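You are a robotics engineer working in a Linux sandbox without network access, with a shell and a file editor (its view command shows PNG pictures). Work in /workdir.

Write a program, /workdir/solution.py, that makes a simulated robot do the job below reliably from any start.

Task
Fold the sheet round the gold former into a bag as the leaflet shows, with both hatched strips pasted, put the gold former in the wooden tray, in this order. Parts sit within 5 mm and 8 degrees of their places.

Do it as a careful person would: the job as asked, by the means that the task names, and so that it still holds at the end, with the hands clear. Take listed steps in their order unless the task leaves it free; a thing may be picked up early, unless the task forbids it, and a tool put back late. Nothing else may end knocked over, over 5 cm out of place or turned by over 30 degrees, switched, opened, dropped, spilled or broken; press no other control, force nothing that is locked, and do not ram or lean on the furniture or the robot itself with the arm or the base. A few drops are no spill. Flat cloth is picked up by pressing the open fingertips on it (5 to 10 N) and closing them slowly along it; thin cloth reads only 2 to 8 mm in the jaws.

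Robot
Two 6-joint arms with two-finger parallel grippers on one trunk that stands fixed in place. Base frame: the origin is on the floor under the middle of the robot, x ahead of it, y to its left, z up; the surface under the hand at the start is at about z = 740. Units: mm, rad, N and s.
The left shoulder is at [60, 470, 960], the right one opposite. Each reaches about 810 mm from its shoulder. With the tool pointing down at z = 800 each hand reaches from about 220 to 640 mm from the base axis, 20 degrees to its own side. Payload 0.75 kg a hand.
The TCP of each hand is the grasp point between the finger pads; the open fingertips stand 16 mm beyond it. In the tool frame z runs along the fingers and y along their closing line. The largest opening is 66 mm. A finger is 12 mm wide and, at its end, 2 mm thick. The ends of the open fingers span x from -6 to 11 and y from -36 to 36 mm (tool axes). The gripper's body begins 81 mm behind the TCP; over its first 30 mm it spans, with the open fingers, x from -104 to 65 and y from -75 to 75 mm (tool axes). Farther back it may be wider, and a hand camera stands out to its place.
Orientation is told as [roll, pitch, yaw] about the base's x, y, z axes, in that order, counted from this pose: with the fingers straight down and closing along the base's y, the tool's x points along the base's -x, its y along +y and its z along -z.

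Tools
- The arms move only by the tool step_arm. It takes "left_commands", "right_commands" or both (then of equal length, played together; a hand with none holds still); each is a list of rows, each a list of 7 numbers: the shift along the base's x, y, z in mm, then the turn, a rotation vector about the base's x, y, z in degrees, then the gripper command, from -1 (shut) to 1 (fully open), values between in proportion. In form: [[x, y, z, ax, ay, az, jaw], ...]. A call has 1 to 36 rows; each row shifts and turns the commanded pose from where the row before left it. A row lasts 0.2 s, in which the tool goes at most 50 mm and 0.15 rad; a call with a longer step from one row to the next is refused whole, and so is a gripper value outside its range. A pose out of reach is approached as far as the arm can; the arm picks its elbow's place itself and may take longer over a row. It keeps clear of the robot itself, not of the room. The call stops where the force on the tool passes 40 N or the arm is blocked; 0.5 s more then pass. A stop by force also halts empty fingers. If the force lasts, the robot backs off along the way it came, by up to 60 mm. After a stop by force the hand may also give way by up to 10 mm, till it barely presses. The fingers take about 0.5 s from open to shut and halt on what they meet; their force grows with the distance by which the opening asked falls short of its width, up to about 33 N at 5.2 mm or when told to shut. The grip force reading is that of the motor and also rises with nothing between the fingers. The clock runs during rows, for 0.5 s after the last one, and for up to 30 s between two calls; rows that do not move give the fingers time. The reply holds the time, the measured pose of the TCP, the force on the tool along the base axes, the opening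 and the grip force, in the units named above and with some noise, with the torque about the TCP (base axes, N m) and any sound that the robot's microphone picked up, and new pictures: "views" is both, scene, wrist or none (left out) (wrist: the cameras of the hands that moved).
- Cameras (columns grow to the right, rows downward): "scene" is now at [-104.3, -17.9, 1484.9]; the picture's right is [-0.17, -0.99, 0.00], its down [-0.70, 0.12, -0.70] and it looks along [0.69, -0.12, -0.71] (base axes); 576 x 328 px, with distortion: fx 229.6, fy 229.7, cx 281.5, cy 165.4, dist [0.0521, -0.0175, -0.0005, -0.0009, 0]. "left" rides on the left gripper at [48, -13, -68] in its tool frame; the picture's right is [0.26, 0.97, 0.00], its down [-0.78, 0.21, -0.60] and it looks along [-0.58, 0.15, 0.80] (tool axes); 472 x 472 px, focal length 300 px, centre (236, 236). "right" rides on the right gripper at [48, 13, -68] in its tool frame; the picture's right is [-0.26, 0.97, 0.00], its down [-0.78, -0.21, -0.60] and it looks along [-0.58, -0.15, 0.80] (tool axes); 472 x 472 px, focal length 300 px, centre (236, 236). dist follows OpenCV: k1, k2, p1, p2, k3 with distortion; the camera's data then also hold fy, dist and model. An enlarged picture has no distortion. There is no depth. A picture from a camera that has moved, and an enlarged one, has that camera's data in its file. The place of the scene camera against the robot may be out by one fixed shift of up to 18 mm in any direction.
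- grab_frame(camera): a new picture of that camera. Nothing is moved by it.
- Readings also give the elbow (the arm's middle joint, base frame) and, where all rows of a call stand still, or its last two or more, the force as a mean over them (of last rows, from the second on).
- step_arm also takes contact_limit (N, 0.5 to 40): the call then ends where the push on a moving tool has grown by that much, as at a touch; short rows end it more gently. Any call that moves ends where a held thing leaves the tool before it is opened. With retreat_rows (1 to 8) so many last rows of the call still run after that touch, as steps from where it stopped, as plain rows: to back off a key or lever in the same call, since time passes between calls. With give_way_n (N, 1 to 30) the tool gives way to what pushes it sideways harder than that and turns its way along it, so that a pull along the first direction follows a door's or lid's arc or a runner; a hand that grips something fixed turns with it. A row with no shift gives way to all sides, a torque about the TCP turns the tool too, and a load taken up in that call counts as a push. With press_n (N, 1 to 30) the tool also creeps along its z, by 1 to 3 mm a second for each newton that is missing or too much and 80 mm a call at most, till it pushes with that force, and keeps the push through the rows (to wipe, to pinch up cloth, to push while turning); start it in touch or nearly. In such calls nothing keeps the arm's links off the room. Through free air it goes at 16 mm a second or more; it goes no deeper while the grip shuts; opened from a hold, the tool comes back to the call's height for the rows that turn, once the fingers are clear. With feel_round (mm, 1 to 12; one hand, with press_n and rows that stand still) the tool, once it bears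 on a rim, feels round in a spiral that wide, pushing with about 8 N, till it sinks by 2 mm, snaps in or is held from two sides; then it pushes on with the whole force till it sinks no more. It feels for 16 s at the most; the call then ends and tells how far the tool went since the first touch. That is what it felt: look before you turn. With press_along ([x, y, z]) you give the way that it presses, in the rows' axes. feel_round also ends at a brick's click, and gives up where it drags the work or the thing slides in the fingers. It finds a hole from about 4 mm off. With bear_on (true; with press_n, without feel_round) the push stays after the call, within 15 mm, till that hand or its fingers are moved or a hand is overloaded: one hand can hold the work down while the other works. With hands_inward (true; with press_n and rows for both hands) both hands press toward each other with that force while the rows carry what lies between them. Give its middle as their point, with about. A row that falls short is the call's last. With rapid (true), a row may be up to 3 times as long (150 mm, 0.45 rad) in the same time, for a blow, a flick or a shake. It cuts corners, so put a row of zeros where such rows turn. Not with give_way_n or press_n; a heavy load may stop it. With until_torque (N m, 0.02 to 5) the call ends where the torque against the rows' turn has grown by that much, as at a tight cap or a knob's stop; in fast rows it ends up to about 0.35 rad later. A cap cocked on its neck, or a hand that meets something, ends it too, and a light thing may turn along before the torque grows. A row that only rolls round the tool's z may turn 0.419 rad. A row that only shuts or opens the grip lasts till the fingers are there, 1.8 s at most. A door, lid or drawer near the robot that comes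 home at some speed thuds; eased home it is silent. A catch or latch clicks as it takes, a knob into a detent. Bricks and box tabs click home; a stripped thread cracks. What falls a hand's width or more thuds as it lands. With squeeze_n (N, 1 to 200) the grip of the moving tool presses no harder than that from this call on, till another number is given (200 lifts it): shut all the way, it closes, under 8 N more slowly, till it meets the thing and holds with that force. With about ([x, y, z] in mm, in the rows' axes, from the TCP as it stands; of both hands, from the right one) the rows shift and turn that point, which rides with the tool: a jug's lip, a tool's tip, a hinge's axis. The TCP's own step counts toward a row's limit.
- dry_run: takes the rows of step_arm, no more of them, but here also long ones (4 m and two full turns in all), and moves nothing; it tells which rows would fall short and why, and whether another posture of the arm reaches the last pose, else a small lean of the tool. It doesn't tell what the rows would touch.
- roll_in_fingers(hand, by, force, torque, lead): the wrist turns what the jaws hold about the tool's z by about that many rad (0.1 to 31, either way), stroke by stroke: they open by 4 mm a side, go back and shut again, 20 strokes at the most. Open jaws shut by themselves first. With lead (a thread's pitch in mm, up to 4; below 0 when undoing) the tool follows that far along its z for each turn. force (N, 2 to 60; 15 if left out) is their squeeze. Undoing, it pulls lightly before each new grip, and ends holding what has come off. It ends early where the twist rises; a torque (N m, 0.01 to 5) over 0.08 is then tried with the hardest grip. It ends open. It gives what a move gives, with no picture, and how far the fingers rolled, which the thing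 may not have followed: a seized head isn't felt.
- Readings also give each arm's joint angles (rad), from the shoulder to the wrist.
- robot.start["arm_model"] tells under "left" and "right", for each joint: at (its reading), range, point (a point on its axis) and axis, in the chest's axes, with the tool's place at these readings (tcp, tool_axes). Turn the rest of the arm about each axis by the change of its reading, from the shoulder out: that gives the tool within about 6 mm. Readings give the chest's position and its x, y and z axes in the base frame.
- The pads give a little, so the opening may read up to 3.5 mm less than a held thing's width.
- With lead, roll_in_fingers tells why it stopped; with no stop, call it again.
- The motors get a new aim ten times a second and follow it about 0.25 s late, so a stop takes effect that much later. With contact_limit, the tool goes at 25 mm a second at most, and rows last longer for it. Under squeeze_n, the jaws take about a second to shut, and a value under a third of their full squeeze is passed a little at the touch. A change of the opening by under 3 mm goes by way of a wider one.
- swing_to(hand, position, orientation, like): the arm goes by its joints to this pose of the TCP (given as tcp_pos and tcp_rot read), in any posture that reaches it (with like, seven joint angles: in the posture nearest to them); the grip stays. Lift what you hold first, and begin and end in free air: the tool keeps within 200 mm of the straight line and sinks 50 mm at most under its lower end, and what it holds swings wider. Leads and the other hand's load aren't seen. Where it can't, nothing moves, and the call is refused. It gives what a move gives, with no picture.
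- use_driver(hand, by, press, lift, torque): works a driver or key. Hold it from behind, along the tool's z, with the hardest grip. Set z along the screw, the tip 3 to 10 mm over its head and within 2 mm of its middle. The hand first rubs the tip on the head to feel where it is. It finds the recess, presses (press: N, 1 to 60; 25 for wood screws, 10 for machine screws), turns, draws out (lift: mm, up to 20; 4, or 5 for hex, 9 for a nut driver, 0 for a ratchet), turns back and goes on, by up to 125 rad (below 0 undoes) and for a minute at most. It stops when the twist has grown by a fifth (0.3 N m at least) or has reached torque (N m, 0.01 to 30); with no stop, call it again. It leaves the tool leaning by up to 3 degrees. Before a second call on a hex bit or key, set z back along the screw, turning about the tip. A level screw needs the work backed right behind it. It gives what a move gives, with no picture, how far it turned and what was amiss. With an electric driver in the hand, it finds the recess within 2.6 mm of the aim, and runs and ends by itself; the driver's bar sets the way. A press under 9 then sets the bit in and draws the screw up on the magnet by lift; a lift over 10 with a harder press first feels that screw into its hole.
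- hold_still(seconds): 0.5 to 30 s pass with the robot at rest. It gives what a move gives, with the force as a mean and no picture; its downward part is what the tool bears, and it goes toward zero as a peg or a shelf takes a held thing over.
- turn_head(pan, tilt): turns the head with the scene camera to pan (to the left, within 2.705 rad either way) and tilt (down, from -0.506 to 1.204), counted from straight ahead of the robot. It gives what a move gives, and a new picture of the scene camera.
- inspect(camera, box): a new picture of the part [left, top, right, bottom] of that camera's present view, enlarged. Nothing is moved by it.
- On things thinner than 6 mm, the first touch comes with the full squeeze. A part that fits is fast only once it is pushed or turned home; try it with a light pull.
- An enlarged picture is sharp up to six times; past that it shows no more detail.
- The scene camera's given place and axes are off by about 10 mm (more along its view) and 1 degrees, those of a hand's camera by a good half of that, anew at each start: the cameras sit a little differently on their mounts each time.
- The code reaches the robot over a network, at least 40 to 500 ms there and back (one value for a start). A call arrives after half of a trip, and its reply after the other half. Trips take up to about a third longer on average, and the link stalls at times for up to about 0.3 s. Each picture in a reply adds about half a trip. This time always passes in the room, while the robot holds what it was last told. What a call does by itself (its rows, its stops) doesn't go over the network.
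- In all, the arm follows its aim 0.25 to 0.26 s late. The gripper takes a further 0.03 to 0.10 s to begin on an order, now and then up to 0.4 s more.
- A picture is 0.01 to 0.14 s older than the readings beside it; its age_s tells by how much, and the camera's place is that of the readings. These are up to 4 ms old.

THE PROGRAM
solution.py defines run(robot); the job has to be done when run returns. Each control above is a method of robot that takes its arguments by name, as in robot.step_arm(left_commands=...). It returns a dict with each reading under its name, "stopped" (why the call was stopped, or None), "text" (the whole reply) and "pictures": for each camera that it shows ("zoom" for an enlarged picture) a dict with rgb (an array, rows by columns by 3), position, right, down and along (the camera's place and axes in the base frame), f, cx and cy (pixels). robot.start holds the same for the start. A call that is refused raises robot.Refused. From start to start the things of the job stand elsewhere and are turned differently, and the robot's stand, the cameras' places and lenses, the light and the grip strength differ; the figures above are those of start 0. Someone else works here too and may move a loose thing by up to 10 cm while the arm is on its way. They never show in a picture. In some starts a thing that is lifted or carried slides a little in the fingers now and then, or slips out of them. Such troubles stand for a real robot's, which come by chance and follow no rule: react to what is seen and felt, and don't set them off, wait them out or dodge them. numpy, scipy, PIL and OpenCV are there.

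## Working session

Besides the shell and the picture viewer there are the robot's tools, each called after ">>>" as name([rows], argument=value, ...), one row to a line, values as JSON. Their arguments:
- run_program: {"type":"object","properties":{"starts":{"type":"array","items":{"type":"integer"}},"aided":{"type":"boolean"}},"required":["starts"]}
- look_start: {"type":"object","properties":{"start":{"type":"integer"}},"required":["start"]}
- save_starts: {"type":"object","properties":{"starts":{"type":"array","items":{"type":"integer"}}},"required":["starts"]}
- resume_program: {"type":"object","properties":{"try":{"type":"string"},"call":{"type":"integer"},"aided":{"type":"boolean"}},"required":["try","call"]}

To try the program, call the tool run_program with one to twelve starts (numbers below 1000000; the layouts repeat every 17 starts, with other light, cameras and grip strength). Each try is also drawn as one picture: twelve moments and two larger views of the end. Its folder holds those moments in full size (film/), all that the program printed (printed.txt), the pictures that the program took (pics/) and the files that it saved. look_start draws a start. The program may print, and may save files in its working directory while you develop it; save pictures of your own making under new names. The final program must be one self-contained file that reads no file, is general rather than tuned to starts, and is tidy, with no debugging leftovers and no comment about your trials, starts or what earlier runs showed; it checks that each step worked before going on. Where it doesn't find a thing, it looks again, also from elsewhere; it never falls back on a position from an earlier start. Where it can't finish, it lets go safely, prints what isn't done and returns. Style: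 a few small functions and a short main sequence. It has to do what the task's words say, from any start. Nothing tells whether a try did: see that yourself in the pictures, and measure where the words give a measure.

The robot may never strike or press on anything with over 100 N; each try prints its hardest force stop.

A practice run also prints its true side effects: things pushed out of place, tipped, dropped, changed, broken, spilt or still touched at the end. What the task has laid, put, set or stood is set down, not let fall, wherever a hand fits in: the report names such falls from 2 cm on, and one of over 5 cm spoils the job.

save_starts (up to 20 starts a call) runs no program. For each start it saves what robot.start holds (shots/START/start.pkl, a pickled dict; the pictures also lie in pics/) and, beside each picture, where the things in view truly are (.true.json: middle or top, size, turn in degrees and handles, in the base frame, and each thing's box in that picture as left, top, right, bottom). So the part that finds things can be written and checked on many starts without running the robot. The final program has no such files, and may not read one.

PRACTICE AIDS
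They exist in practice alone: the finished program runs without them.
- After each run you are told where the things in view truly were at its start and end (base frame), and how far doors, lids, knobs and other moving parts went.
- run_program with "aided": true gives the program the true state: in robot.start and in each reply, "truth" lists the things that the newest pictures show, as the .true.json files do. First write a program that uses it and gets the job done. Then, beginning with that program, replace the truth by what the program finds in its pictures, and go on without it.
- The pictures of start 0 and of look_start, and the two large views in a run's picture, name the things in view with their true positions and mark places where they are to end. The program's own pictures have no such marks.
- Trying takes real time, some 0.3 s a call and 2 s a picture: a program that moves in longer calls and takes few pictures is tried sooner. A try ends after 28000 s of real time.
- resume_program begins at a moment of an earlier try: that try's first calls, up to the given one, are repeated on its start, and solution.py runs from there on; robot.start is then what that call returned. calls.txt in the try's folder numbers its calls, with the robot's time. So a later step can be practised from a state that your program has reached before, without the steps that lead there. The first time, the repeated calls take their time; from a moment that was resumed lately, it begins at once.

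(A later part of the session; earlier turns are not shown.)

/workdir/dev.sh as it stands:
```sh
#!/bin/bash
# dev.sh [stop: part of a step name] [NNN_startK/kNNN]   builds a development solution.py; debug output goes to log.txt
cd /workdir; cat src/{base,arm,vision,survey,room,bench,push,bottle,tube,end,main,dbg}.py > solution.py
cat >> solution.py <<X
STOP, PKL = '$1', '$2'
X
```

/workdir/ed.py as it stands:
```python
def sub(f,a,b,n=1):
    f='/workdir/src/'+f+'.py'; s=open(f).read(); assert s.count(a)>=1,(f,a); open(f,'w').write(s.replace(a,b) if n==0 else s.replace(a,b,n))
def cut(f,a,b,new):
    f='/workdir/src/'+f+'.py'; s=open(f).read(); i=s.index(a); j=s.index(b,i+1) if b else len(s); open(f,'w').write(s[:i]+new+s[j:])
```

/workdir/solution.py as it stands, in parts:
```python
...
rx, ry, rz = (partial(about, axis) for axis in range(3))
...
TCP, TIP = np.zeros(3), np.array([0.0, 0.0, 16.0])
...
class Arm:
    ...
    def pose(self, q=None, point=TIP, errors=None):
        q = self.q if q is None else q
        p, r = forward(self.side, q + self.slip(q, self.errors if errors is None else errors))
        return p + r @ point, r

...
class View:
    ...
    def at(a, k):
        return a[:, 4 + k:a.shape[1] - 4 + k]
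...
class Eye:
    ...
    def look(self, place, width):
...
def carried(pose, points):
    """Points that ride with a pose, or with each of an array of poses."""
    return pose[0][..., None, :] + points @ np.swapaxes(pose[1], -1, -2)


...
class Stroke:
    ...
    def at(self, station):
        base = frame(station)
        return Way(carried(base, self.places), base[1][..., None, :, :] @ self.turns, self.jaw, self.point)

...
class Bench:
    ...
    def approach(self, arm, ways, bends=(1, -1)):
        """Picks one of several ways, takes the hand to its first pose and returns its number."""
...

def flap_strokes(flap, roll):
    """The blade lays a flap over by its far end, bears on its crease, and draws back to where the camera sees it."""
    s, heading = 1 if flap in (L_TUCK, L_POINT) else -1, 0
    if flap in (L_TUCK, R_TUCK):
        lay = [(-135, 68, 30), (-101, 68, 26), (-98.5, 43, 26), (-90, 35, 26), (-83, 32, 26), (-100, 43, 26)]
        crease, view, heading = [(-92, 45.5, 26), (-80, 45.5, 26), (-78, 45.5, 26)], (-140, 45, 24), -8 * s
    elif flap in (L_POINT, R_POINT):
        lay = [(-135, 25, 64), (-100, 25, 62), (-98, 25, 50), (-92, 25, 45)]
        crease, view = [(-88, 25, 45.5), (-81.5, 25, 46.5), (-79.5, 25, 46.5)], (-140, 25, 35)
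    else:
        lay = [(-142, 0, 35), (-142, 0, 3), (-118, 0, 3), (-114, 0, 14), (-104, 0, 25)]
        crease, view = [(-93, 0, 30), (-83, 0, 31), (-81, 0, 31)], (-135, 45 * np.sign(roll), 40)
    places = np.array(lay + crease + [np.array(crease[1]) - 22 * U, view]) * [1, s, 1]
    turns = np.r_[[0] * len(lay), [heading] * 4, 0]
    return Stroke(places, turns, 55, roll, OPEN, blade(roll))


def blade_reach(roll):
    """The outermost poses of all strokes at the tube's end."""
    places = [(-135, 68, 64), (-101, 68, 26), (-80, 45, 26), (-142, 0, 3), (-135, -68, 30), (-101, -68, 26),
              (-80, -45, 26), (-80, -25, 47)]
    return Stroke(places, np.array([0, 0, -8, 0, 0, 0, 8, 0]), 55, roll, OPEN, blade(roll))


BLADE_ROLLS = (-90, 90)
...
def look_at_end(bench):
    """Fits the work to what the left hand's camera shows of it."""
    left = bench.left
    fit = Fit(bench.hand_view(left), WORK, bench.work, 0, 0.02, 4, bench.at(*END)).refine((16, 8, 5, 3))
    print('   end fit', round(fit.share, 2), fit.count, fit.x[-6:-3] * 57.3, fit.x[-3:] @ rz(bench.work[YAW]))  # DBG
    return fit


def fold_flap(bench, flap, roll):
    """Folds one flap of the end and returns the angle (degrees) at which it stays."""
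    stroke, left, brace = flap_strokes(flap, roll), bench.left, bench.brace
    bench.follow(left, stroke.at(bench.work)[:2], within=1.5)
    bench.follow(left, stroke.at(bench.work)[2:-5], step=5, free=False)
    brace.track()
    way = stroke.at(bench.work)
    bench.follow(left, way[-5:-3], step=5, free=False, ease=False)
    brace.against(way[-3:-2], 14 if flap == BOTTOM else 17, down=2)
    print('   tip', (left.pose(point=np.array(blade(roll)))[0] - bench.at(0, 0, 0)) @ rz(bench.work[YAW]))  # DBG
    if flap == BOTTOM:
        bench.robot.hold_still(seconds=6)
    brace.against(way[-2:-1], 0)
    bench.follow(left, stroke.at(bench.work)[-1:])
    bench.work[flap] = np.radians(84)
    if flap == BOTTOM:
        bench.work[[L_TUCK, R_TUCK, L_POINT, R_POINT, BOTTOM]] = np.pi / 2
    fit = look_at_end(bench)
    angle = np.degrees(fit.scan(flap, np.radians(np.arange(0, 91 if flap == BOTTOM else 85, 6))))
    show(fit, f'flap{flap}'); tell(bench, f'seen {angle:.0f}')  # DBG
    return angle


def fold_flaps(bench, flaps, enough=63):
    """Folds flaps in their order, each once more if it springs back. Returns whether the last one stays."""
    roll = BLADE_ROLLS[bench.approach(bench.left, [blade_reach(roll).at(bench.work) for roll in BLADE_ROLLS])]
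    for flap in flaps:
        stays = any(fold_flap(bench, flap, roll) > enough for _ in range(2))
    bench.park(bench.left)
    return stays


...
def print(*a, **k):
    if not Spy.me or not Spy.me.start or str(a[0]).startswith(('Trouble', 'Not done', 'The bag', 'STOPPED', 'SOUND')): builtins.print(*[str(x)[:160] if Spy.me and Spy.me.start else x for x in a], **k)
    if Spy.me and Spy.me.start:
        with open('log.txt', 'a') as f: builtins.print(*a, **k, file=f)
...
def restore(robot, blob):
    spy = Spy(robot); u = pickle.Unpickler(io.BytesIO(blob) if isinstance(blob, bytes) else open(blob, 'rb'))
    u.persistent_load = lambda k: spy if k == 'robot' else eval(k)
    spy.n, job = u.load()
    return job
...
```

```bash
cd /workdir; head -30 runs/059_start28/log.txt | cut -c1-250; head -30 runs/059_start33/log.txt | cut -c1-250; cat runs/059_start17/log.txt | cut -c1-200 | grep -v "^  File\|^    \|^$\|search"
```

```text
   search holder 0.84 [381.  408.2   0. ] fit 0.51 48 [384.  412.6   0. ]
   search tray 0.93 [404.6 -96.1  20. ] fit 0.4 53 [409.9 -94.3  17.7]
== look_round t=4 11 6 11 6 0 0 0 0 20 | sheet [330. 203.   0.] -7 t0 | former [330.3 199.    0. ] -7 t0   (8)
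   search sheet 0.81 [341.2 188.5  -5. ] fit 0.58 255 [338.2 190.1  -6.5]
0.74 [ 15.1 -16.4   6.7] 0.94 [-3.  -2.1 -3.9] 0.92 [-5.1  0.9  2.8] 0.63 [ 2.  -1.1  1.8] Trouble while gauging arms and cameras: no clear way for the left arm
Traceback (most recent call last):
  File "solution.py", line 1741, in carry_out
    steps[left[0]](bench)
    ~~~~~~~~~~~~~~^^^^^^^
  File "solution.py", line 1701, in gauge
    bench.calibrate(bench.left, 9)
    ~~~~~~~~~~~~~~~^^^^^^^^^^^^^^^
  File "solution.py", line 1064, in calibrate
    pictures.append(self.travel(arm, q, margin=42, views='wrist')['pictures'][arm.side])
                    ~~~~~~~~~~~^^^^^^^^^^^^^^^^^^^^^^^^^^^^^^^^^^
  File "solution.py", line 944, in travel
    raise Trouble(f'no clear way for the {arm.side} arm')
<run_path>.Trouble: no clear way for the left arm

TROUBLE t=31 11 6 11 6 0 0 0 0 20 | sheet [-4.5 -3.5  0. ] -1 t0 | former [-4.  -3.9  0. ] -1 t0   (16)
   search holder 0.91 [381.4 409.8   0. ] fit 0.52 49 [384.  412.7   0. ]
   search tray 0.93 [404.8 -95.6  20. ] fit 0.39 51 [409.8 -94.3  17.7]
== look_round t=39 11 6 11 6 0 0 0 0 20 | sheet [-4.5 -3.5  0. ] -1 t0 | former [-4.  -3.9  0. ] -1 t0   (24)
   search sheet 0.81 [342.1 191.4  -5. ] fit 0.58 260 [338.3 190.1  -6.5]
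0.78 [ 15.1 -15.8   6.8] 0.96 [-3.3 -2.7 -3.7] 0.93 [-4.4  1.2  2.3] 0.69 [ 2.4 -2.5  2.6] Trouble while gauging arms and cameras: no clear way for the left arm
Traceback (most recent call last):
  File "solution.py", line 1741, in carry_out
    steps[left[0]](bench)
    ~~~~~~~~~~~~~~^^^^^^^
  File "solution.py", line 1701, in gauge
   search holder 0.88 [395.7 473.1   0. ] fit 0.62 59 [398.8 477.4   0. ]
== look_round t=4 11 6 11 6 0 0 0 0 20 | sheet [377. 256.   0.] 89 t0 | former [343.3 290.    0. ] 89 t0   (8)
   search sheet 0.88 [394.9 254.7  90. ] fit 0.85 339 [397.7 252.4  89.6]
0.8 [16.  -3.3 -3. ] 0.79 [-2.5  1.6 -1.5] 0.72 [ 7.  -7.1  8.5] Trouble while gauging arms and cameras: no clear way for the left arm
Traceback (most recent call last):
  File "solution.py", line 1741, in carry_out
    steps[left[0]](bench)
    ~~~~~~~~~~~~~~^^^^^^^
  File "solution.py", line 1701, in gauge
    bench.calibrate(bench.left, 9)
    ~~~~~~~~~~~~~~~^^^^^^^^^^^^^^^
  File "solution.py", line 1064, in calibrate
    pictures.append(self.travel(arm, q, margin=42, views='wrist')['pictures'][arm.side])
                    ~~~~~~~~~~~^^^^^^^^^^^^^^^^^^^^^^^^^^^^^^^^^^
  File "solution.py", line 944, in travel
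    raise Trouble(f'no clear way for the {arm.side} arm')
<run_path>.Trouble: no clear way for the left arm

TROUBLE t=26 11 6 11 6 0 0 0 0 20 | sheet [-3.   3.9  0. ] -1 t0 | former [-2.8  4.   0. ] -1 t0   (15)
   search holder 0.92 [396.4 474.3   0. ] fit 0.62 59 [398.9 477.4   0. ]
   search tray 0.94 [ 383.1 -166.7   25. ] fit 0.9 94 [ 381.  -164.3   27.3]
== look_round t=34 11 6 11 6 0 0 0 0 20 | sheet [-3.   3.9  0. ] -1 t0 | former [-2.8  4.   0. ] -1 t0   (23)
   search sheet 0.91 [396.6 256.   90. ] fit 0.84 330 [397.7 252.5  89.6]
0.79 [15.8 -3.1 -3.3] 0.8 [-2.5  1.3 -1. ] 0.71 [ 6.8 -7.9  8.5] Trouble while gauging arms and cameras: no clear way for the left arm
Traceback (most recent call last):
  File "solution.py", line 1741, in carry_out
    steps[left[0]](bench)
    ~~~~~~~~~~~~~~^^^^^^^
  File "solution.py", line 1701, in gauge
== look_round t=5 11 6 11 6 0 0 0 0 20 | sheet [352. 237.   0.] 2 t0 | former [352.3 238.    0. ] 2 t0   (8)
0.99 [14.5 -2.6 -2.8] 0.93 [ 2.3 -5.6  3.9] 0.97 [-0.2 -0.1 -0.5] 0.87 [ 2.8 -1.3  2.5] 0.87 [ 0.3 -0.3 -0.5] 0.82 [-0.1 -0.1 -0.5] 0.84 [ 0.9 -1.7  1. ] 0.87 [-1.   0.1 -0.4] 0.84 [-1.   0.2 -0.5] fi
   confirm 0.94 391 [0.  0.1 0. ]
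0.93 [ 2.7 -3.5 -8. ] 0.94 [-1.2  2.  -1. ] 0.97 [ 1.3 -2.9  0.9] 0.96 [-0.  -0.3 -0.7] 0.92 [-1.7  0.4 -1.6] 0.86 [-3.4  0.1  0.9] 0.93 [-0.3  0.8 -1.3] fingers 0.86
   confirm 0.94 390 [-0.1 -0.7  0. ]
== gauging arms and cameras t=138 11 6 11 6 0 0 0 0 20 | sheet [ 5.7 -2.1  0. ] -1 t0 | former [ 6.  -2.6  0. ] -1 t0   (38)
   stations 20.0 59
   plan 1 [349.7 158.2   2.6] [0. 0. 4. 8.]
   confirm 0.94 378 [ 0.1  0.1 -0. ]
   pushed by left to [349.7 158.2   2.6]
   confirm 0.9 104 [0. 0. 0.]
== lay_out_sheet t=169 12 6 12 6 0 0 0 0 20 | sheet [ 5.7 -1.2  0. ] -0 t0 | former [ 5.1 -1.6  0. ] -0 t0   (57)
   band [425.8 427.8 857.8]
   nozzle [43.3  0.2 70.4] [29.2  0.1 49. ] 760 [-6.6  1.2  1.4]
   nozzle [43.3 -0.3 70.4] [29.2 -0.1 49. ] 833 [-5.1  0.1  2.7]
   confirm 0.88 375 [-0.1  0.   0. ]
   nozzle [43.3 -0.2 70.4] [29.1 -0.1 49. ] 780 [-4.6 -0.8  3.2]
   nozzle [43.4  0.  70.3] [29.2 -0.  49. ] 838 [-6.3 -0.2  1.9]
   blue [1. 0. 1. 1. 1. 0. 1. 0. 0. 1. 0. 0. 1. 0. 0. 0.] [16. 16. 15. 15. 15. 14. 16. 15. 15. 16. 15. 15. 15. 15. 15. 13.] [1 1 1 1 1 1 1 1 1 1 1 1 1 1 1 1]
   nozzle [43.3  0.  70.3] [29.1  0.  49. ] 822 [-6.5  0.4  1.8]
   nozzle [43.3  0.1 70.4] [29.2 -0.  49. ] 770 [-6.2 -0.3  2. ]
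   back {'name': 'paste bottle', 'centre': [432.0, 430.0, 821.0], 'size': [38.0, 38.0, 126.0], 'yaw': -90.0, 'tilt': 0, 'foot_top_z': [758.0, 884.0]}
== pasting the side strip t=236 12 6 11 5 0 0 0 0 20 | sheet [ 5.7 -1.2  0. ] -0 t0 | former [ 5.1 -1.6  0. ] -0 t0   (88)
   confirm 0.89 357 [-0.3 -0.3 -0.1]
released t=271 48 7 46 7 0 0 0 0 20 | sheet [ 5.6 -2.2  0. ] -0 t0 | former [ 6.  -2.7  0. ] -0 t0   (97)
== raising the sides t=271 48 7 46 7 0 0 0 0 20 | sheet [ 5.6 -2.2  0. ] -0 t0 | former [ 6.  -2.7  0. ] -0 t0   (98)
   confirm 0.69 302 [ 0.2 -0.8 -0.2]
   mouth 84
== closing the back seam t=332 92 89 90 91 0 0 0 0 20 | sheet [ 5.7 -1.2  0. ] -0 t0 | former [ 6.  -2.7  0. ] -0 t0   (114)
   stations 19.890271135586318 26
   plan 2 [373.9 108.8 -79.6] [0. 1. 5. 9.]
   confirm 0.73 150 [-0.  0. -0.]
   pushed by left to [322.4  84.4 -49.6]
   confirm 0.9 104 [-0.   0.1  0. ]
   plan 1 [376.  108.2 -79.3] [0. 0. 3. 5.]
   confirm 0.74 121 [0.1 0.  0.1]
   pushed by left to [376.  108.2 -79.3]
   confirm 0.89 104 [-0.  0.  0.]
   confirm 0.65 162 [ 0.  0. -0.]
== hold_tube t=407 92 89 90 91 0 0 0 0 20 | sheet [1.6 5.2 1. ] -0 t0 | former [2.3 4.1 0. ] -0 t0   (147)
   tip [-77.3  45.6  24.8]
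   end fit 0.75 141 [0.5 0.5 0.1] [-2.8 -1.9 -0.4]
   scan 8 [-40 -39 -38 -35 -32 -34 -26 -22 -18 -13  -9  -7  -3   0  -4]
seen 78 t=432 92 89 90 91 79 0 0 0 20 | sheet [3.1 5.5 1. ] -1 t0 | former [1.8 5.  0. ] -1 t0   (158)
   tip [-77.8 -46.1  26.5]
   end fit 0.65 195 [-0.   0.   0.3] [-1.2 -0.6 -0.8]
   scan 12 [-51 -44 -40 -39 -30 -22 -21 -17 -15 -14 -15  -8  -3   0  -2]
seen 78 t=455 92 89 90 91 74 82 0 0 20 | sheet [2.3 5.4 1. ] -0 t0 | former [2.  4.5 0. ] -0 t0   (168)
   tip [-78.4  26.4  46.8]
   end fit 0.67 175 [-0.1  0.4  0.3] [-1.4 -0.7 -0.7]
   scan 9 [-32 -26 -22 -17 -15 -14 -12 -11 -13 -15 -15 -14 -10   0 -14]
seen 78 t=472 92 89 90 91 84 76 79 0 20 | sheet [2.6 5.7 1. ] -1 t0 | former [2.1 4.  0. ] -1 t0   (177)
   tip [-78.4 -25.4  46.6]
   end fit 0.59 209 [-0.1  0.   0.3] [-1.1 -0.2 -1.3]
   scan 13 [-51 -41 -32 -23 -20 -14 -12  -7   0  -4 -14 -19 -27 -33 -40]
seen 48 t=490 92 89 90 91 83 76 77 46 20 | sheet [2.5 5.5 1. ] -0 t0 | former [2.1 4.6 0. ] -0 t0   (187)
   tip [-78.5 -25.8  45.8]
   end fit 0.58 209 [0.1 0.  0.2] [-1.2 -0.4 -0.7]
   scan 13 [-47 -40 -29 -22 -17 -12 -10 -10  -1   0 -10 -16 -23 -31 -38]
seen 54 t=508 92 89 90 91 83 76 76 49 20 | sheet [2.9 5.4 1. ] -0 t0 | former [1.4 3.8 0. ] -0 t0   (197)
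== folding tucks and points t=515 92 89 90 91 83 76 76 49 20 | sheet [2.9 5.4 0. ] -0 t0 | former [1.4 3.8 0. ] -0 t0   (199)
   band [426.8 428.2 858.1]
   nozzle [45.3 -0.4 71. ] [29.4 -0.3 48.8] 760 [-7.5  1.3  1.6]
   nozzle [45.1 -0.6 71. ] [29.2 -0.4 48.9] 836 [-6.5 -0.1  2.2]
   confirm 0.71 191 [-0.5 -0.6 -0. ]
   nozzle [45.1 -0.5 71. ] [29.2 -0.4 48.9] 767 [-6.  -0.3  1.9]
   nozzle [45.  -0.5 71. ] [29.2 -0.3 49. ] 834 [-7.5 -0.4  1.6]
   blue [-1. -1. -1. -1. -1.] [15. 16. 16. 16. 16.] [1 1 1 1 1]
   nozzle [45.  -0.2 71. ] [29.2 -0.2 49. ] 821 [-6.6 -0.5  1.3]
   nozzle [46.1 -0.2 70.3] [30.  -0.2 48.5] 777 [-6.2  0.4  1.4]
   nozzle [45.9 -0.3 70.6] [30.1 -0.3 48.4] 770 [-7.  -0.   1.6]
   back {'name': 'paste bottle', 'centre': [432.0, 431.0, 821.0], 'size': [38.0, 38.0, 126.0], 'yaw': -90.0, 'tilt': 0, 'foot_top_z': [758.0, 884.0]}
== pasting the bottom strip t=577 92 89 90 91 83 76 76 49 15 | sheet [2.7 4.5 0. ] -0 t0 | former [2.4 3.6 0. ] -0 t0   (232)
   tip [-90.6  -3.3  28.6]
   end fit 0.2 51 [ 0.8  0.2 -0.5] [-0.3  2.2 -3.1]
   scan 14 [-18 -17 -11 -15 -17 -15 -14  -2   0  -5  -5  -1  -9  -4 -12 -13]
seen 48 t=608 91 90 90 90 78 67 67 48 27 | sheet [ 1.2  3.9 11. ] 0 t5 | former [3.  3.8 8. ] 0 t5   (243)
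   tip [-86.7   0.3  27.7]
   end fit 0.17 42 [ 0.4 -0.2  0.6] [-0.9 -0.2 -4.1]
   scan 14 [-18 -15 -19 -20 -19 -16 -14  -3  -2  -8  -5   0  -8  -6  -6 -10]
seen 66 t=633 91 90 91 90 78 66 67 48 27 | sheet [ 2.1  2.9 11. ] -0 t6 | former [3.1 3.9 7. ] -0 t6   (253)
Trouble while closing the bottom: the bottom flap springs open
Traceback (most recent call last):
<run_path>.Trouble: the bottom flap springs open
TROUBLE t=640 91 90 91 90 79 66 67 48 27 | sheet [ 2.1  2.9 10. ] -0 t6 | former [3.9 2.7 6. ] -0 t6   (255)
   stations 19.890271135586318 26
   confirm 0.59 139 [ 0.1 -0.   0. ]
== hold_tube t=669 91 90 91 90 79 66 67 48 27 | sheet [1.3 4.  1. ] -1 t0 | former [0.9 2.9 0. ] -1 t0   (269)
   tip [-92.   -2.2  27.8]
   end fit 0.18 44 [ 0.3 -0.5  1.3] [ 1.6 -2.2 -4.4]
   scan 14 [-11 -11 -13 -14 -13 -10  -9   0  -2  -5  -4  -2  -8  -9  -4  -6]
seen 42 t=703 91 90 91 90 79 66 67 48 27 | sheet [ 1.1  1.6 10. ] 0 t5 | former [1.9 1.3 7. ] 0 t5   (282)
   tip [-89.    0.1  28.1]
   end fit 0.18 46 [ 0.8 -0.1 -0.4] [ 2.7  0.9 -3.7]
   scan 14 [-25 -23 -25 -28 -29 -28 -27 -25 -11 -10  -3  -3   0 -12  -9  -9]
seen 72 t=728 90 90 91 90 79 66 67 48 27 | sheet [ 0.7  1.  13. ] 1 t6 | former [1.7 1.7 9. ] 1 t6   (292)
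Trouble while closing the bottom: the bottom flap springs open
Traceback (most recent call last):
<run_path>.Trouble: the bottom flap springs open
TROUBLE t=736 90 90 91 90 79 66 67 48 27 | sheet [-0.4  0.2 12. ] 1 t6 | former [1.6 0.7 8. ] 1 t6   (294)
   stations 19.890271135586318 26
   confirm 0.58 138 [-0. -0. -0.]
== hold_tube t=766 90 90 91 90 79 66 67 48 27 | sheet [1.7 5.  1. ] 0 t0 | former [0.5 4.3 0. ] 0 t0   (309)
   tip [-91.8  -5.1  27.2]
   end fit 0.22 55 [-0.  -0.3  1.3] [ 1.1 -2.1 -5.6]
   scan 14 [-16 -15 -18 -19 -18 -15 -13   0   0 -11 -11  -6 -12 -14  -7 -10]
seen 42 t=800 90 90 91 90 79 65 67 47 27 | sheet [ 1.5  2.2 11. ] 1 t5 | former [2.7 3.2 7. ] 1 t5   (322)
   tip [-89.7   0.3  27.1]
   end fit 0.22 54 [-0.1 -0.4  1.4] [ 1.9 -2.7 -4.7]
   scan 14 [-14 -15 -17 -17 -16 -16 -11   0  -2  -6  -7  -4 -12  -9  -9 -11]
seen 42 t=823 90 91 92 89 76 66 61 49 27 | sheet [0.4 3.3 9. ] 1 t6 | former [2.6 4.2 5. ] 1 t6   (331)
Trouble while closing the bottom: the bottom flap springs open
Traceback (most recent call last):
<run_path>.Trouble: the bottom flap springs open
TROUBLE t=830 90 91 92 89 76 66 62 49 27 | sheet [0.4 3.3 9. ] 1 t6 | former [2.6 4.2 5. ] 1 t6   (333)
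   stations 19.890271135586318 26
   confirm 0.57 138 [ 0.  -0.1  0. ]
== hold_tube t=861 90 91 92 89 77 66 64 48 26 | sheet [1.3 4.  1. ] -1 t0 | former [1.4 4.  0. ] -1 t0   (348)
   tip [-93.6  -0.1  28.1]
   end fit 0.25 65 [ 0.6 -1.1  1.8] [ 2.1 -3.2 -3.9]
   scan 14 [ -9 -11 -13 -13 -12 -10  -6   0  -2  -6  -5  -5 -10 -10  -4  -8]
seen 42 t=893 90 91 92 89 77 67 63 49 27 | sheet [ 0.6  1.6 10. ] 0 t5 | former [1.8 2.4 6. ] 0 t5   (360)
   tip [-89.2  -1.3  27.5]
   end fit 0.23 57 [-0.3 -0.6  1.5] [ 0.5 -1.7 -5.3]
   scan 14 [-15 -16 -17 -15 -14 -13  -9   0  -2  -6  -7 -10 -12  -7 -10 -11]
seen 42 t=917 90 91 92 89 75 66 61 49 27 | sheet [ 0.5  0.8 10. ] -0 t6 | former [1.8 1.5 6. ] -0 t6   (369)
Trouble while closing the bottom: the bottom flap springs open
Traceback (most recent call last):
<run_path>.Trouble: the bottom flap springs open
TROUBLE t=924 90 91 92 89 76 66 62 49 27 | sheet [0.5 0.8 9. ] -0 t6 | former [1.8 1.5 5. ] -0 t6   (371)
Not done
```

```bash
cd /workdir; ls runs/059_start17/*.pkl; grep -h "tip \[\|end fit\|^seen" runs/058_start13/log.txt | cut -c1-120;  cat > e.py <<'X'
from ed import *
sub('end', '''def flap_strokes(flap, roll):
    """The blade lays a flap over by its far end, bears on its crease, and draws back to where the camera sees it."""''',
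'''def flap_strokes(flap, roll, nearer):
    """The blade lays a flap over by its far end, bears on it close to its crease, and draws back for a look."""''')
sub('end', '''        crease, view, heading = [(-92, 45.5, 26), (-80, 45.5, 26), (-78, 45.5, 26)], (-140, 45, 24), -8 * s
''', '''        crease, view, heading = [(u, 45.5 + nearer, 26) for u in (-92, -80, -78)], (-140, 45, 24), -8 * s
''')
sub('end', '''        crease, view = [(-88, 25, 45.5), (-81.5, 25, 46.5), (-79.5, 25, 46.5)], (-140, 25, 35)
''', '''        crease, view = [(u, 25, 48 - 0.65 * s + nearer) for u in (-88, -81.5, -79.5)], (-140, 25, 35)
''')
sub('end', 'def fold_flap(bench, flap, roll):', 'def fold_flap(bench, flap, roll, nearer, force):')
sub('end', 'flap_strokes(flap, roll), bench.left', 'flap_strokes(flap, roll, nearer), bench.left')
sub('end', '14 if flap == BOTTOM else 17, down=2)', 'force, down=2)')
sub('end', "@ rz(bench.work[YAW]))  # DBG\n    if flap == BOTTOM:", "@ rz(bench.work[YAW]), 'end z', carried(brace.arm.pose(point=TCP), brace.marks)[:, 2] - 765, 'F', left.force @ rz(bench.work[YAW]), brace.arm.force @ rz(bench.work[YAW]), nearer, force)  # DBG\n    if flap == BOTTOM:")
sub('end', "fold_flap(bench, flap, roll) > enough for _ in range(2))", "fold_flap(bench, flap, roll, 0, 17) > enough for _ in range(2))")
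X
python e.py; mkdir -p exp; cat > exp/e30.py <<'X'
def run(robot):
    b = restore(robot, '/workdir/runs/059_start17/k148.pkl')
    try:
        roll = BLADE_ROLLS[b.approach(b.left, [blade_reach(roll).at(b.work) for roll in BLADE_ROLLS])]
        for f in (L_TUCK, R_TUCK):
            for force in (8, 11, 14, 17): fold_flap(b, f, roll, 0, force)
        for n in (-4, -2.5, -1, 0.5, 2, 3.5): fold_flap(b, L_POINT, roll, n, 17)
        for force in (8, 11, 14, 17, 20, 23): fold_flap(b, R_POINT, roll, 0, force)
    except Exception: builtins.print(traceback.format_exc()[-900:])
X
./dev.sh; cat exp/e30.py >> solution.py
```

```text
runs/059_start17/k009.pkl
runs/059_start17/k039.pkl
runs/059_start17/k058.pkl
runs/059_start17/k089.pkl
runs/059_start17/k099.pkl
runs/059_start17/k115.pkl
runs/059_start17/k148.pkl
runs/059_start17/k200.pkl
runs/059_start17/k233.pkl
runs/059_start17/k270.pkl
runs/059_start17/k310.pkl
runs/059_start17/k349.pkl
   tip [-80.3  46.1  24.2]
   end fit 0.69 156 [ 0.6 -0.  -0.3] [-0.9 -1.6 -0.3]
seen 78 t=507 91 90 91 90 80 0 0 0 20 | sheet [-4.4  0.6  1. ] 1 t0 | former [-4.8  1.   0. ] 1 t0   (186)
   tip [-79.3 -45.7  27. ]
   end fit 0.56 177 [-0.2 -0.2 -0.4] [-0.1 -0.1 -2.3]
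seen 84 t=526 91 90 91 90 75 84 0 0 20 | sheet [-3.5 -0.3  1. ] 2 t1 | former [-5.   0.2  1. ] 2 t1   (195)
   tip [-80.5  26.1  47. ]
   end fit 0.67 185 [-0.4 -0.2 -0.6] [-0.5  0.3 -3. ]
seen 78 t=541 91 90 91 90 85 80 78 0 20 | sheet [-4.  -0.6  2. ] 1 t1 | former [-4.4 -0.   1. ] 1 t1   (203)
   tip [-80.1 -24.2  47.6]
   end fit 0.64 239 [-0.2 -0.2 -0.4] [ 0.2 -0.5 -2.5]
seen 72 t=555 91 90 91 90 84 80 77 70 20 | sheet [-3.5 -0.3  1. ] 1 t1 | former [-5.   0.3  1. ] 1 t1   (211)
   tip [-83.    2.1  32.1]
   end fit 0.73 208 [-0.2 -0.4 -0.2] [ 0.5 -1.6 -2.3]
seen 90 t=642 91 90 91 90 89 89 89 89 89 | sheet [-3.6  0.9  1. ] 1 t1 | former [-4.1  1.5  0. ] 1 t1   (254)
off t=674 91 90 91 90 89 89 89 89 89 | sheet [-35.5   5.5   1. ] -1 t1 | former [-5.   3.6  1. ] -1 t1 tip [ 51.8 -30.8 
off t=710 91 90 91 90 89 89 89 89 89 | sheet [-187.6    7.3    0. ] -7 t0 | former [-5.6  2.8 -1. ] -1 t0 tip [-96.2 -11
```

>>> resume_program(try="059_start17", call=148, aided=true)

```text
start 17: the program ran to its end; ended at 753 s after 176 calls; force stops 0; side effects: bg former is still touched; picture: runs/060_start17/film.png
truly, at the start (base frame, mm): white scored sheet middle [352.0, 237.0, 740.0], turned -88.0 degrees; gold former middle [386.0, 238.0, 765.0], turned -88.0 degrees; tray top [466.0, -188.0, 745.0], turned -100.0 degrees; paste bottle middle [430.0, 430.0, 821.0], turned -90.0 degrees; white scored sheet left back flap middle [348.0, 365.0, 760.0], turned to 6.4 degrees (shut 90.0, open 0.0); white scored sheet right back flap middle [358.0, 107.0, 760.0], turned to 6.4 degrees (shut 90.0, open 0.0); white scored sheet left side flap middle [351.0, 311.0, 745.0], turned to 11.4 degrees (shut 90.0, open 0.0); white scored sheet left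 point flap middle [252.0, 359.0, 759.0], turned to -0.0 degrees (shut 90.0, open 0.0); white scored sheet right point flap middle [262.0, 105.0, 759.0], turned to -0.0 degrees (shut 90.0, open 0.0); white scored sheet left tuck flap middle [257.0, 307.0, 745.0], turned to -0.0 degrees (shut 90.0, open 0.0); white scored sheet right side flap middle [357.0, 162.0, 746.0], turned to 11.4 degrees (shut 90.0, open 0.0); white scored sheet right tuck flap middle [263.0, 158.0, 746.0], turned to -0.0 degrees (shut 90.0, open 0.0); white scored sheet bottom flap middle [250.0, 233.0, 748.0], turned to 19.9 degrees (shut 90.0, open 0.0); wooden tray middle [466.0, -188.0, 750.0], turned -100.0 degrees
truly, at the end (base frame, mm): white scored sheet middle [380.0, 104.0, 742.0], turned -169.0 degrees; gold former middle [387.0, 71.0, 766.0], turned -169.0 degrees; tray top [466.0, -188.0, 745.0], turned -100.0 degrees; white scored sheet right point flap middle [345.0, 180.0, 779.0], turned to 80.7 degrees (shut 90.0, open 0.0); white scored sheet bottom flap middle [361.0, 204.0, 751.0], turned to 19.6 degrees (shut 90.0, open 0.0); white scored sheet right tuck flap middle [330.0, 175.0, 769.0], turned to 85.0 degrees (shut 90.0, open 0.0); white scored sheet left point flap middle [386.0, 190.0, 778.0], turned to 72.3 degrees (shut 90.0, open 0.0); white scored sheet left tuck flap middle [401.0, 189.0, 768.0], turned to 81.4 degrees (shut 90.0, open 0.0); white scored sheet left back flap middle [399.0, 105.0, 792.0], turned to 90.4 degrees (shut 90.0, open 0.0); white scored sheet right back flap middle [362.0, 98.0, 793.0], turned to 89.7 degrees (shut 90.0, open 0.0); white scored sheet left side flap middle [430.0, 111.0, 767.0], turned to 90.4 degrees (shut 90.0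, open 0.0); white scored sheet right side flap middle [332.0, 93.0, 768.0], turned to 91.2 degrees (shut 90.0, open 0.0); wooden tray middle [466.0, -188.0, 750.0], turned -100.0 degrees; paste bottle middle [432.0, 430.0, 821.0], turned -90.0 degrees; leaflet middle [763.0, 178.0, 873.0], turned -92.0 degrees; finished printed bag middle [810.0, -180.0, 820.0], turned -98.0 degrees
truly, parts that move: white scored sheet left back flap turns from 90 (shut) to 0 (open) degrees: 6.4 at the start, 6.4 to 90.4 on the way, 90.4 at the end; white scored sheet right back flap turns from 90 (shut) to 0 (open) degrees: 6.4 at the start, 5.4 to 90.9 on the way, 89.7 at the end; white scored sheet left side flap turns from 90 (shut) to 0 (open) degrees: 11.4 at the start, 11.4 to 91.7 on the way, 90.4 at the end; white scored sheet left point flap turns from 90 (shut) to 0 (open) degrees: -0 at the start, -0 to 90.6 on the way, 72.3 at the end; white scored sheet right point flap turns from 90 (shut) to 0 (open) degrees: -0 at the start, -0 to 90.5 on the way, 80.7 at the end; white scored sheet left tuck flap turns from 90 (shut) to 0 (open) degrees: -0 at the start, -0 to 89.9 on the way, 81.4 at the end; white scored sheet right side flap turns from 90 (shut) to 0 (open) degrees: 11.4 at the start, 9.5 to 91.2 on the way, 91.2 at the end; white scored sheet right tuck flap turns from 90 (shut) to 0 (open) degrees: -0 at the start, -0 to 89.8 on the way, 85 at the end
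```

```bash
cd /workdir; cat > fl.sh <<'X'
grep -h "tip \[.*end z\|end fit\|^seen" runs/$1/log.txt | sed 's/^ *//' | cut -c1-120 | sed 's/| former.*//' | paste - - - | sed 's/  */ /g'
X
bash fl.sh 060_start17
```

```text
tip [-78.8 44.1 24.3] end z [-0.7 -0. ] F [-10.5 -7.2 6.5] [ 8.6 -6.1 0.7] 0 8	end fit 0.72 147 [0.1 0.3 0.2] [-1.2 -0.6 0. ]	seen 42 t=434 92 89 90 91 42 0 0 0 20 | sheet [2. 5.6 0. ] -0 t0 
tip [-77.5 46. 27.9] end z [-0.8 0.1] F [-14.2 -8.1 7.2] [14.1 -9.9 1.7] 0 11	end fit 0.77 140 [0.5 0.5 0.3] [-1.5 -0.8 0.3]	seen 78 t=454 91 89 90 91 77 0 0 0 20 | sheet [3.1 5.5 1. ] -0 t0 
tip [-77.3 45.8 26.8] end z [0.4 0.9] F [-13. -8.1 4.4] [5.6 3.1 0.8] 0 14	end fit 0.78 146 [0.3 0.3 0.4] [-2.4 -1. 0.4]	seen 78 t=471 91 90 90 90 82 0 0 0 20 | sheet [2.8 5.3 0. ] -1 t0 
tip [-77.2 45.2 26.3] end z [-0.1 0.2] F [-15.1 -5.6 6.5] [10.9 -2.6 0.4] 0 17	end fit 0.76 143 [0.2 0.1 0.4] [-1.9 -0.9 -0.2]	seen 84 t=489 91 90 90 91 82 0 0 0 20 | sheet [3.3 5.7 0. ] -1 t0 
tip [-78.2 -45. 26.3] end z [-0.8 0.1] F [-11.9 -6.3 5.8] [ 9. -6.7 0.6] 0 8	end fit 0.52 162 [0. 0.1 0.5] [-1.3 -1.5 -0.9]	seen 42 t=508 91 89 90 91 82 42 0 0 20 | sheet [3.2 5.9 1. ] -1 t0 
tip [-77.9 -44.4 27.3] end z [-0.5 -0.1] F [-16.7 -5.3 6.7] [ 9.7 -1. -0.8] 0 11	end fit 0.64 192 [ 0.2 -0.2 0.2] [-1.5 0.5 -0.2]	seen 84 t=525 91 90 90 90 79 84 0 0 20 | sheet [3.7 5. 0. ] -0 t0 
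tip [-77.9 -44.1 26.5] end z [-1.5 0.3] F [-17.3 -6.1 6.4] [17. -8.3 0.4] 0 14	end fit 0.65 195 [ 0.4 -0.4 -0.1] [-1.1 0.5 -0.9]	seen 84 t=542 91 90 91 90 80 85 0 0 20 | sheet [3.4 4.3 1. ] -0 t0 
tip [-77.5 -45.5 25.8] end z [-0.9 0.5] F [-18.2 -5.8 5.3] [17. -6.5 1.9] 0 17	end fit 0.66 200 [ 0.2 -0.3 -0. ] [-1. 1.1 -0.6]	seen 84 t=559 91 90 91 90 80 85 0 0 20 | sheet [2.9 4.4 1. ] -0 t0 
tip [-78.2 26.8 45.1] end z [-1.2 0.1] F [-16.4 -5.7 5. ] [14.9 -7.4 -0.3] -4 17	end fit 0.71 182 [0.3 0. 0. ] [-1.7 0.7 -0.4]	seen 78 t=576 91 90 91 90 85 78 80 0 20 | sheet [3.2 3.9 1. ] -0 t0 
tip [-78.4 26.3 46.3] end z [-1. -0.1] F [-15.7 -5.7 5.3] [10.5 -0.2 -1.1] -2.5 17	end fit 0.69 180 [ 0.3 0.1 -0. ] [-1.8 0.7 -0. ]	seen 78 t=591 91 90 91 90 85 78 80 0 20 | sheet [3.2 4.4 0. ] -0 t0 
tip [-78.2 24.7 47.7] end z [-1.6 -0. ] F [-16.3 -7.2 4.6] [10.7 0.9 -0.4] -1 17	end fit 0.67 176 [-0.2 0.1 0. ] [-1.9 0.4 -1. ]	seen 78 t=608 91 90 90 90 85 78 81 0 20 | sheet [3. 3.8 1. ] -0 t0 
tip [-78.2 26.6 49.6] end z [-0.8 -0.6] F [-14.9 -5.6 5.1] [11.2 -2.3 1.1] 0.5 17	end fit 0.71 179 [-0.2 0.1 0.2] [-2.2 0. -1.1]	seen 78 t=623 91 90 90 90 85 79 80 0 20 | sheet [3.3 5.2 1. ] 0 t1 
tip [-60.3 34.4 54.3] end z [2.2 0.7] F [-4.7 -6.9 3.4] [ 5.3 -8. -1. ] 2 17	end fit 0.68 173 [0.3 0.1 0.2] [-1.7 0.1 0.1]	seen 78 t=639 91 90 90 90 85 80 80 0 20 | sheet [3.9 4.4 1. ] -0 t0 
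tip [-60.8 30.2 56. ] end z [2.3 1.2] F [-4.6 -6. 5.1] [ 5.4 -6.7 -0.2] 3.5 17	end fit 0.68 177 [0.3 0.1 0. ] [-1.5 0.5 0.1]	seen 78 t=656 91 90 90 90 85 81 80 0 20 | sheet [3. 4.6 1. ] -1 t0 
tip [-79.1 -24.7 49.1] end z [-0.9 -0. ] F [-11.7 -3.6 5.1] [10.5 -7.6 2.2] 0 8	end fit 0.55 191 [-0.2 -0.2 -0.1] [-1.2 0.4 -1.7]	seen 42 t=671 91 90 91 90 84 85 78 39 20 | sheet [2.7 4.1 1. ] -0 t1 
tip [-78.7 -24.4 48.6] end z [-0.6 -0.4] F [-12. -5.5 5.2] [11. -6.5 1.6] 0 11	end fit 0.59 208 [ 0.1 -0.2 0. ] [-0.8 0.9 -0.4]	seen 48 t=687 91 90 91 90 84 78 78 45 20 | sheet [2.3 4.2 1. ] -0 t0 
tip [-78.1 -25.2 51.7] end z [-0.9 0.4] F [-14.4 -7.1 4.3] [14.3 -9.2 0.6] 0 14	end fit 0.56 201 [ 0.3 -0.2 0. ] [-1.7 1. -0.7]	seen 48 t=704 91 90 91 90 83 70 77 45 20 | sheet [3.3 3.6 1. ] -0 t0 
tip [-78.3 -25.2 49.5] end z [-0.5 -0.1] F [-18.3 -5.4 4.7] [ 8.7 2.9 -0.8] 0 17	end fit 0.64 218 [ 0.1 -0.2 -0. ] [-0.9 1.1 -0.8]	seen 66 t=720 91 90 91 90 82 82 75 68 20 | sheet [3. 3.7 1. ] -0 t0 
tip [-78.1 -24.5 51.8] end z [-1.7 -0.4] F [-17.5 -6.4 4.6] [11.1 -0.6 0.8] 0 20	end fit 0.65 214 [-0.2 -0.4 -0.1] [-1.6 1.7 -2.1]	seen 66 t=736 90 90 91 90 81 85 72 72 20 | sheet [3.3 2.8 1. ] -0 t1 
tip [-77.8 -24.3 50. ] end z [-2.2 -0.9] F [-23. -7.3 9.3] [18.4 -3. 1.1] 0 23	end fit 0.64 202 [-0.5 -0.5 -0.2] [-1.9 1.9 -3.3]	seen 78 t=752 90 90 91 90 81 85 72 81 20 | sheet [2.7 2.9 2. ] 0 t1 
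```

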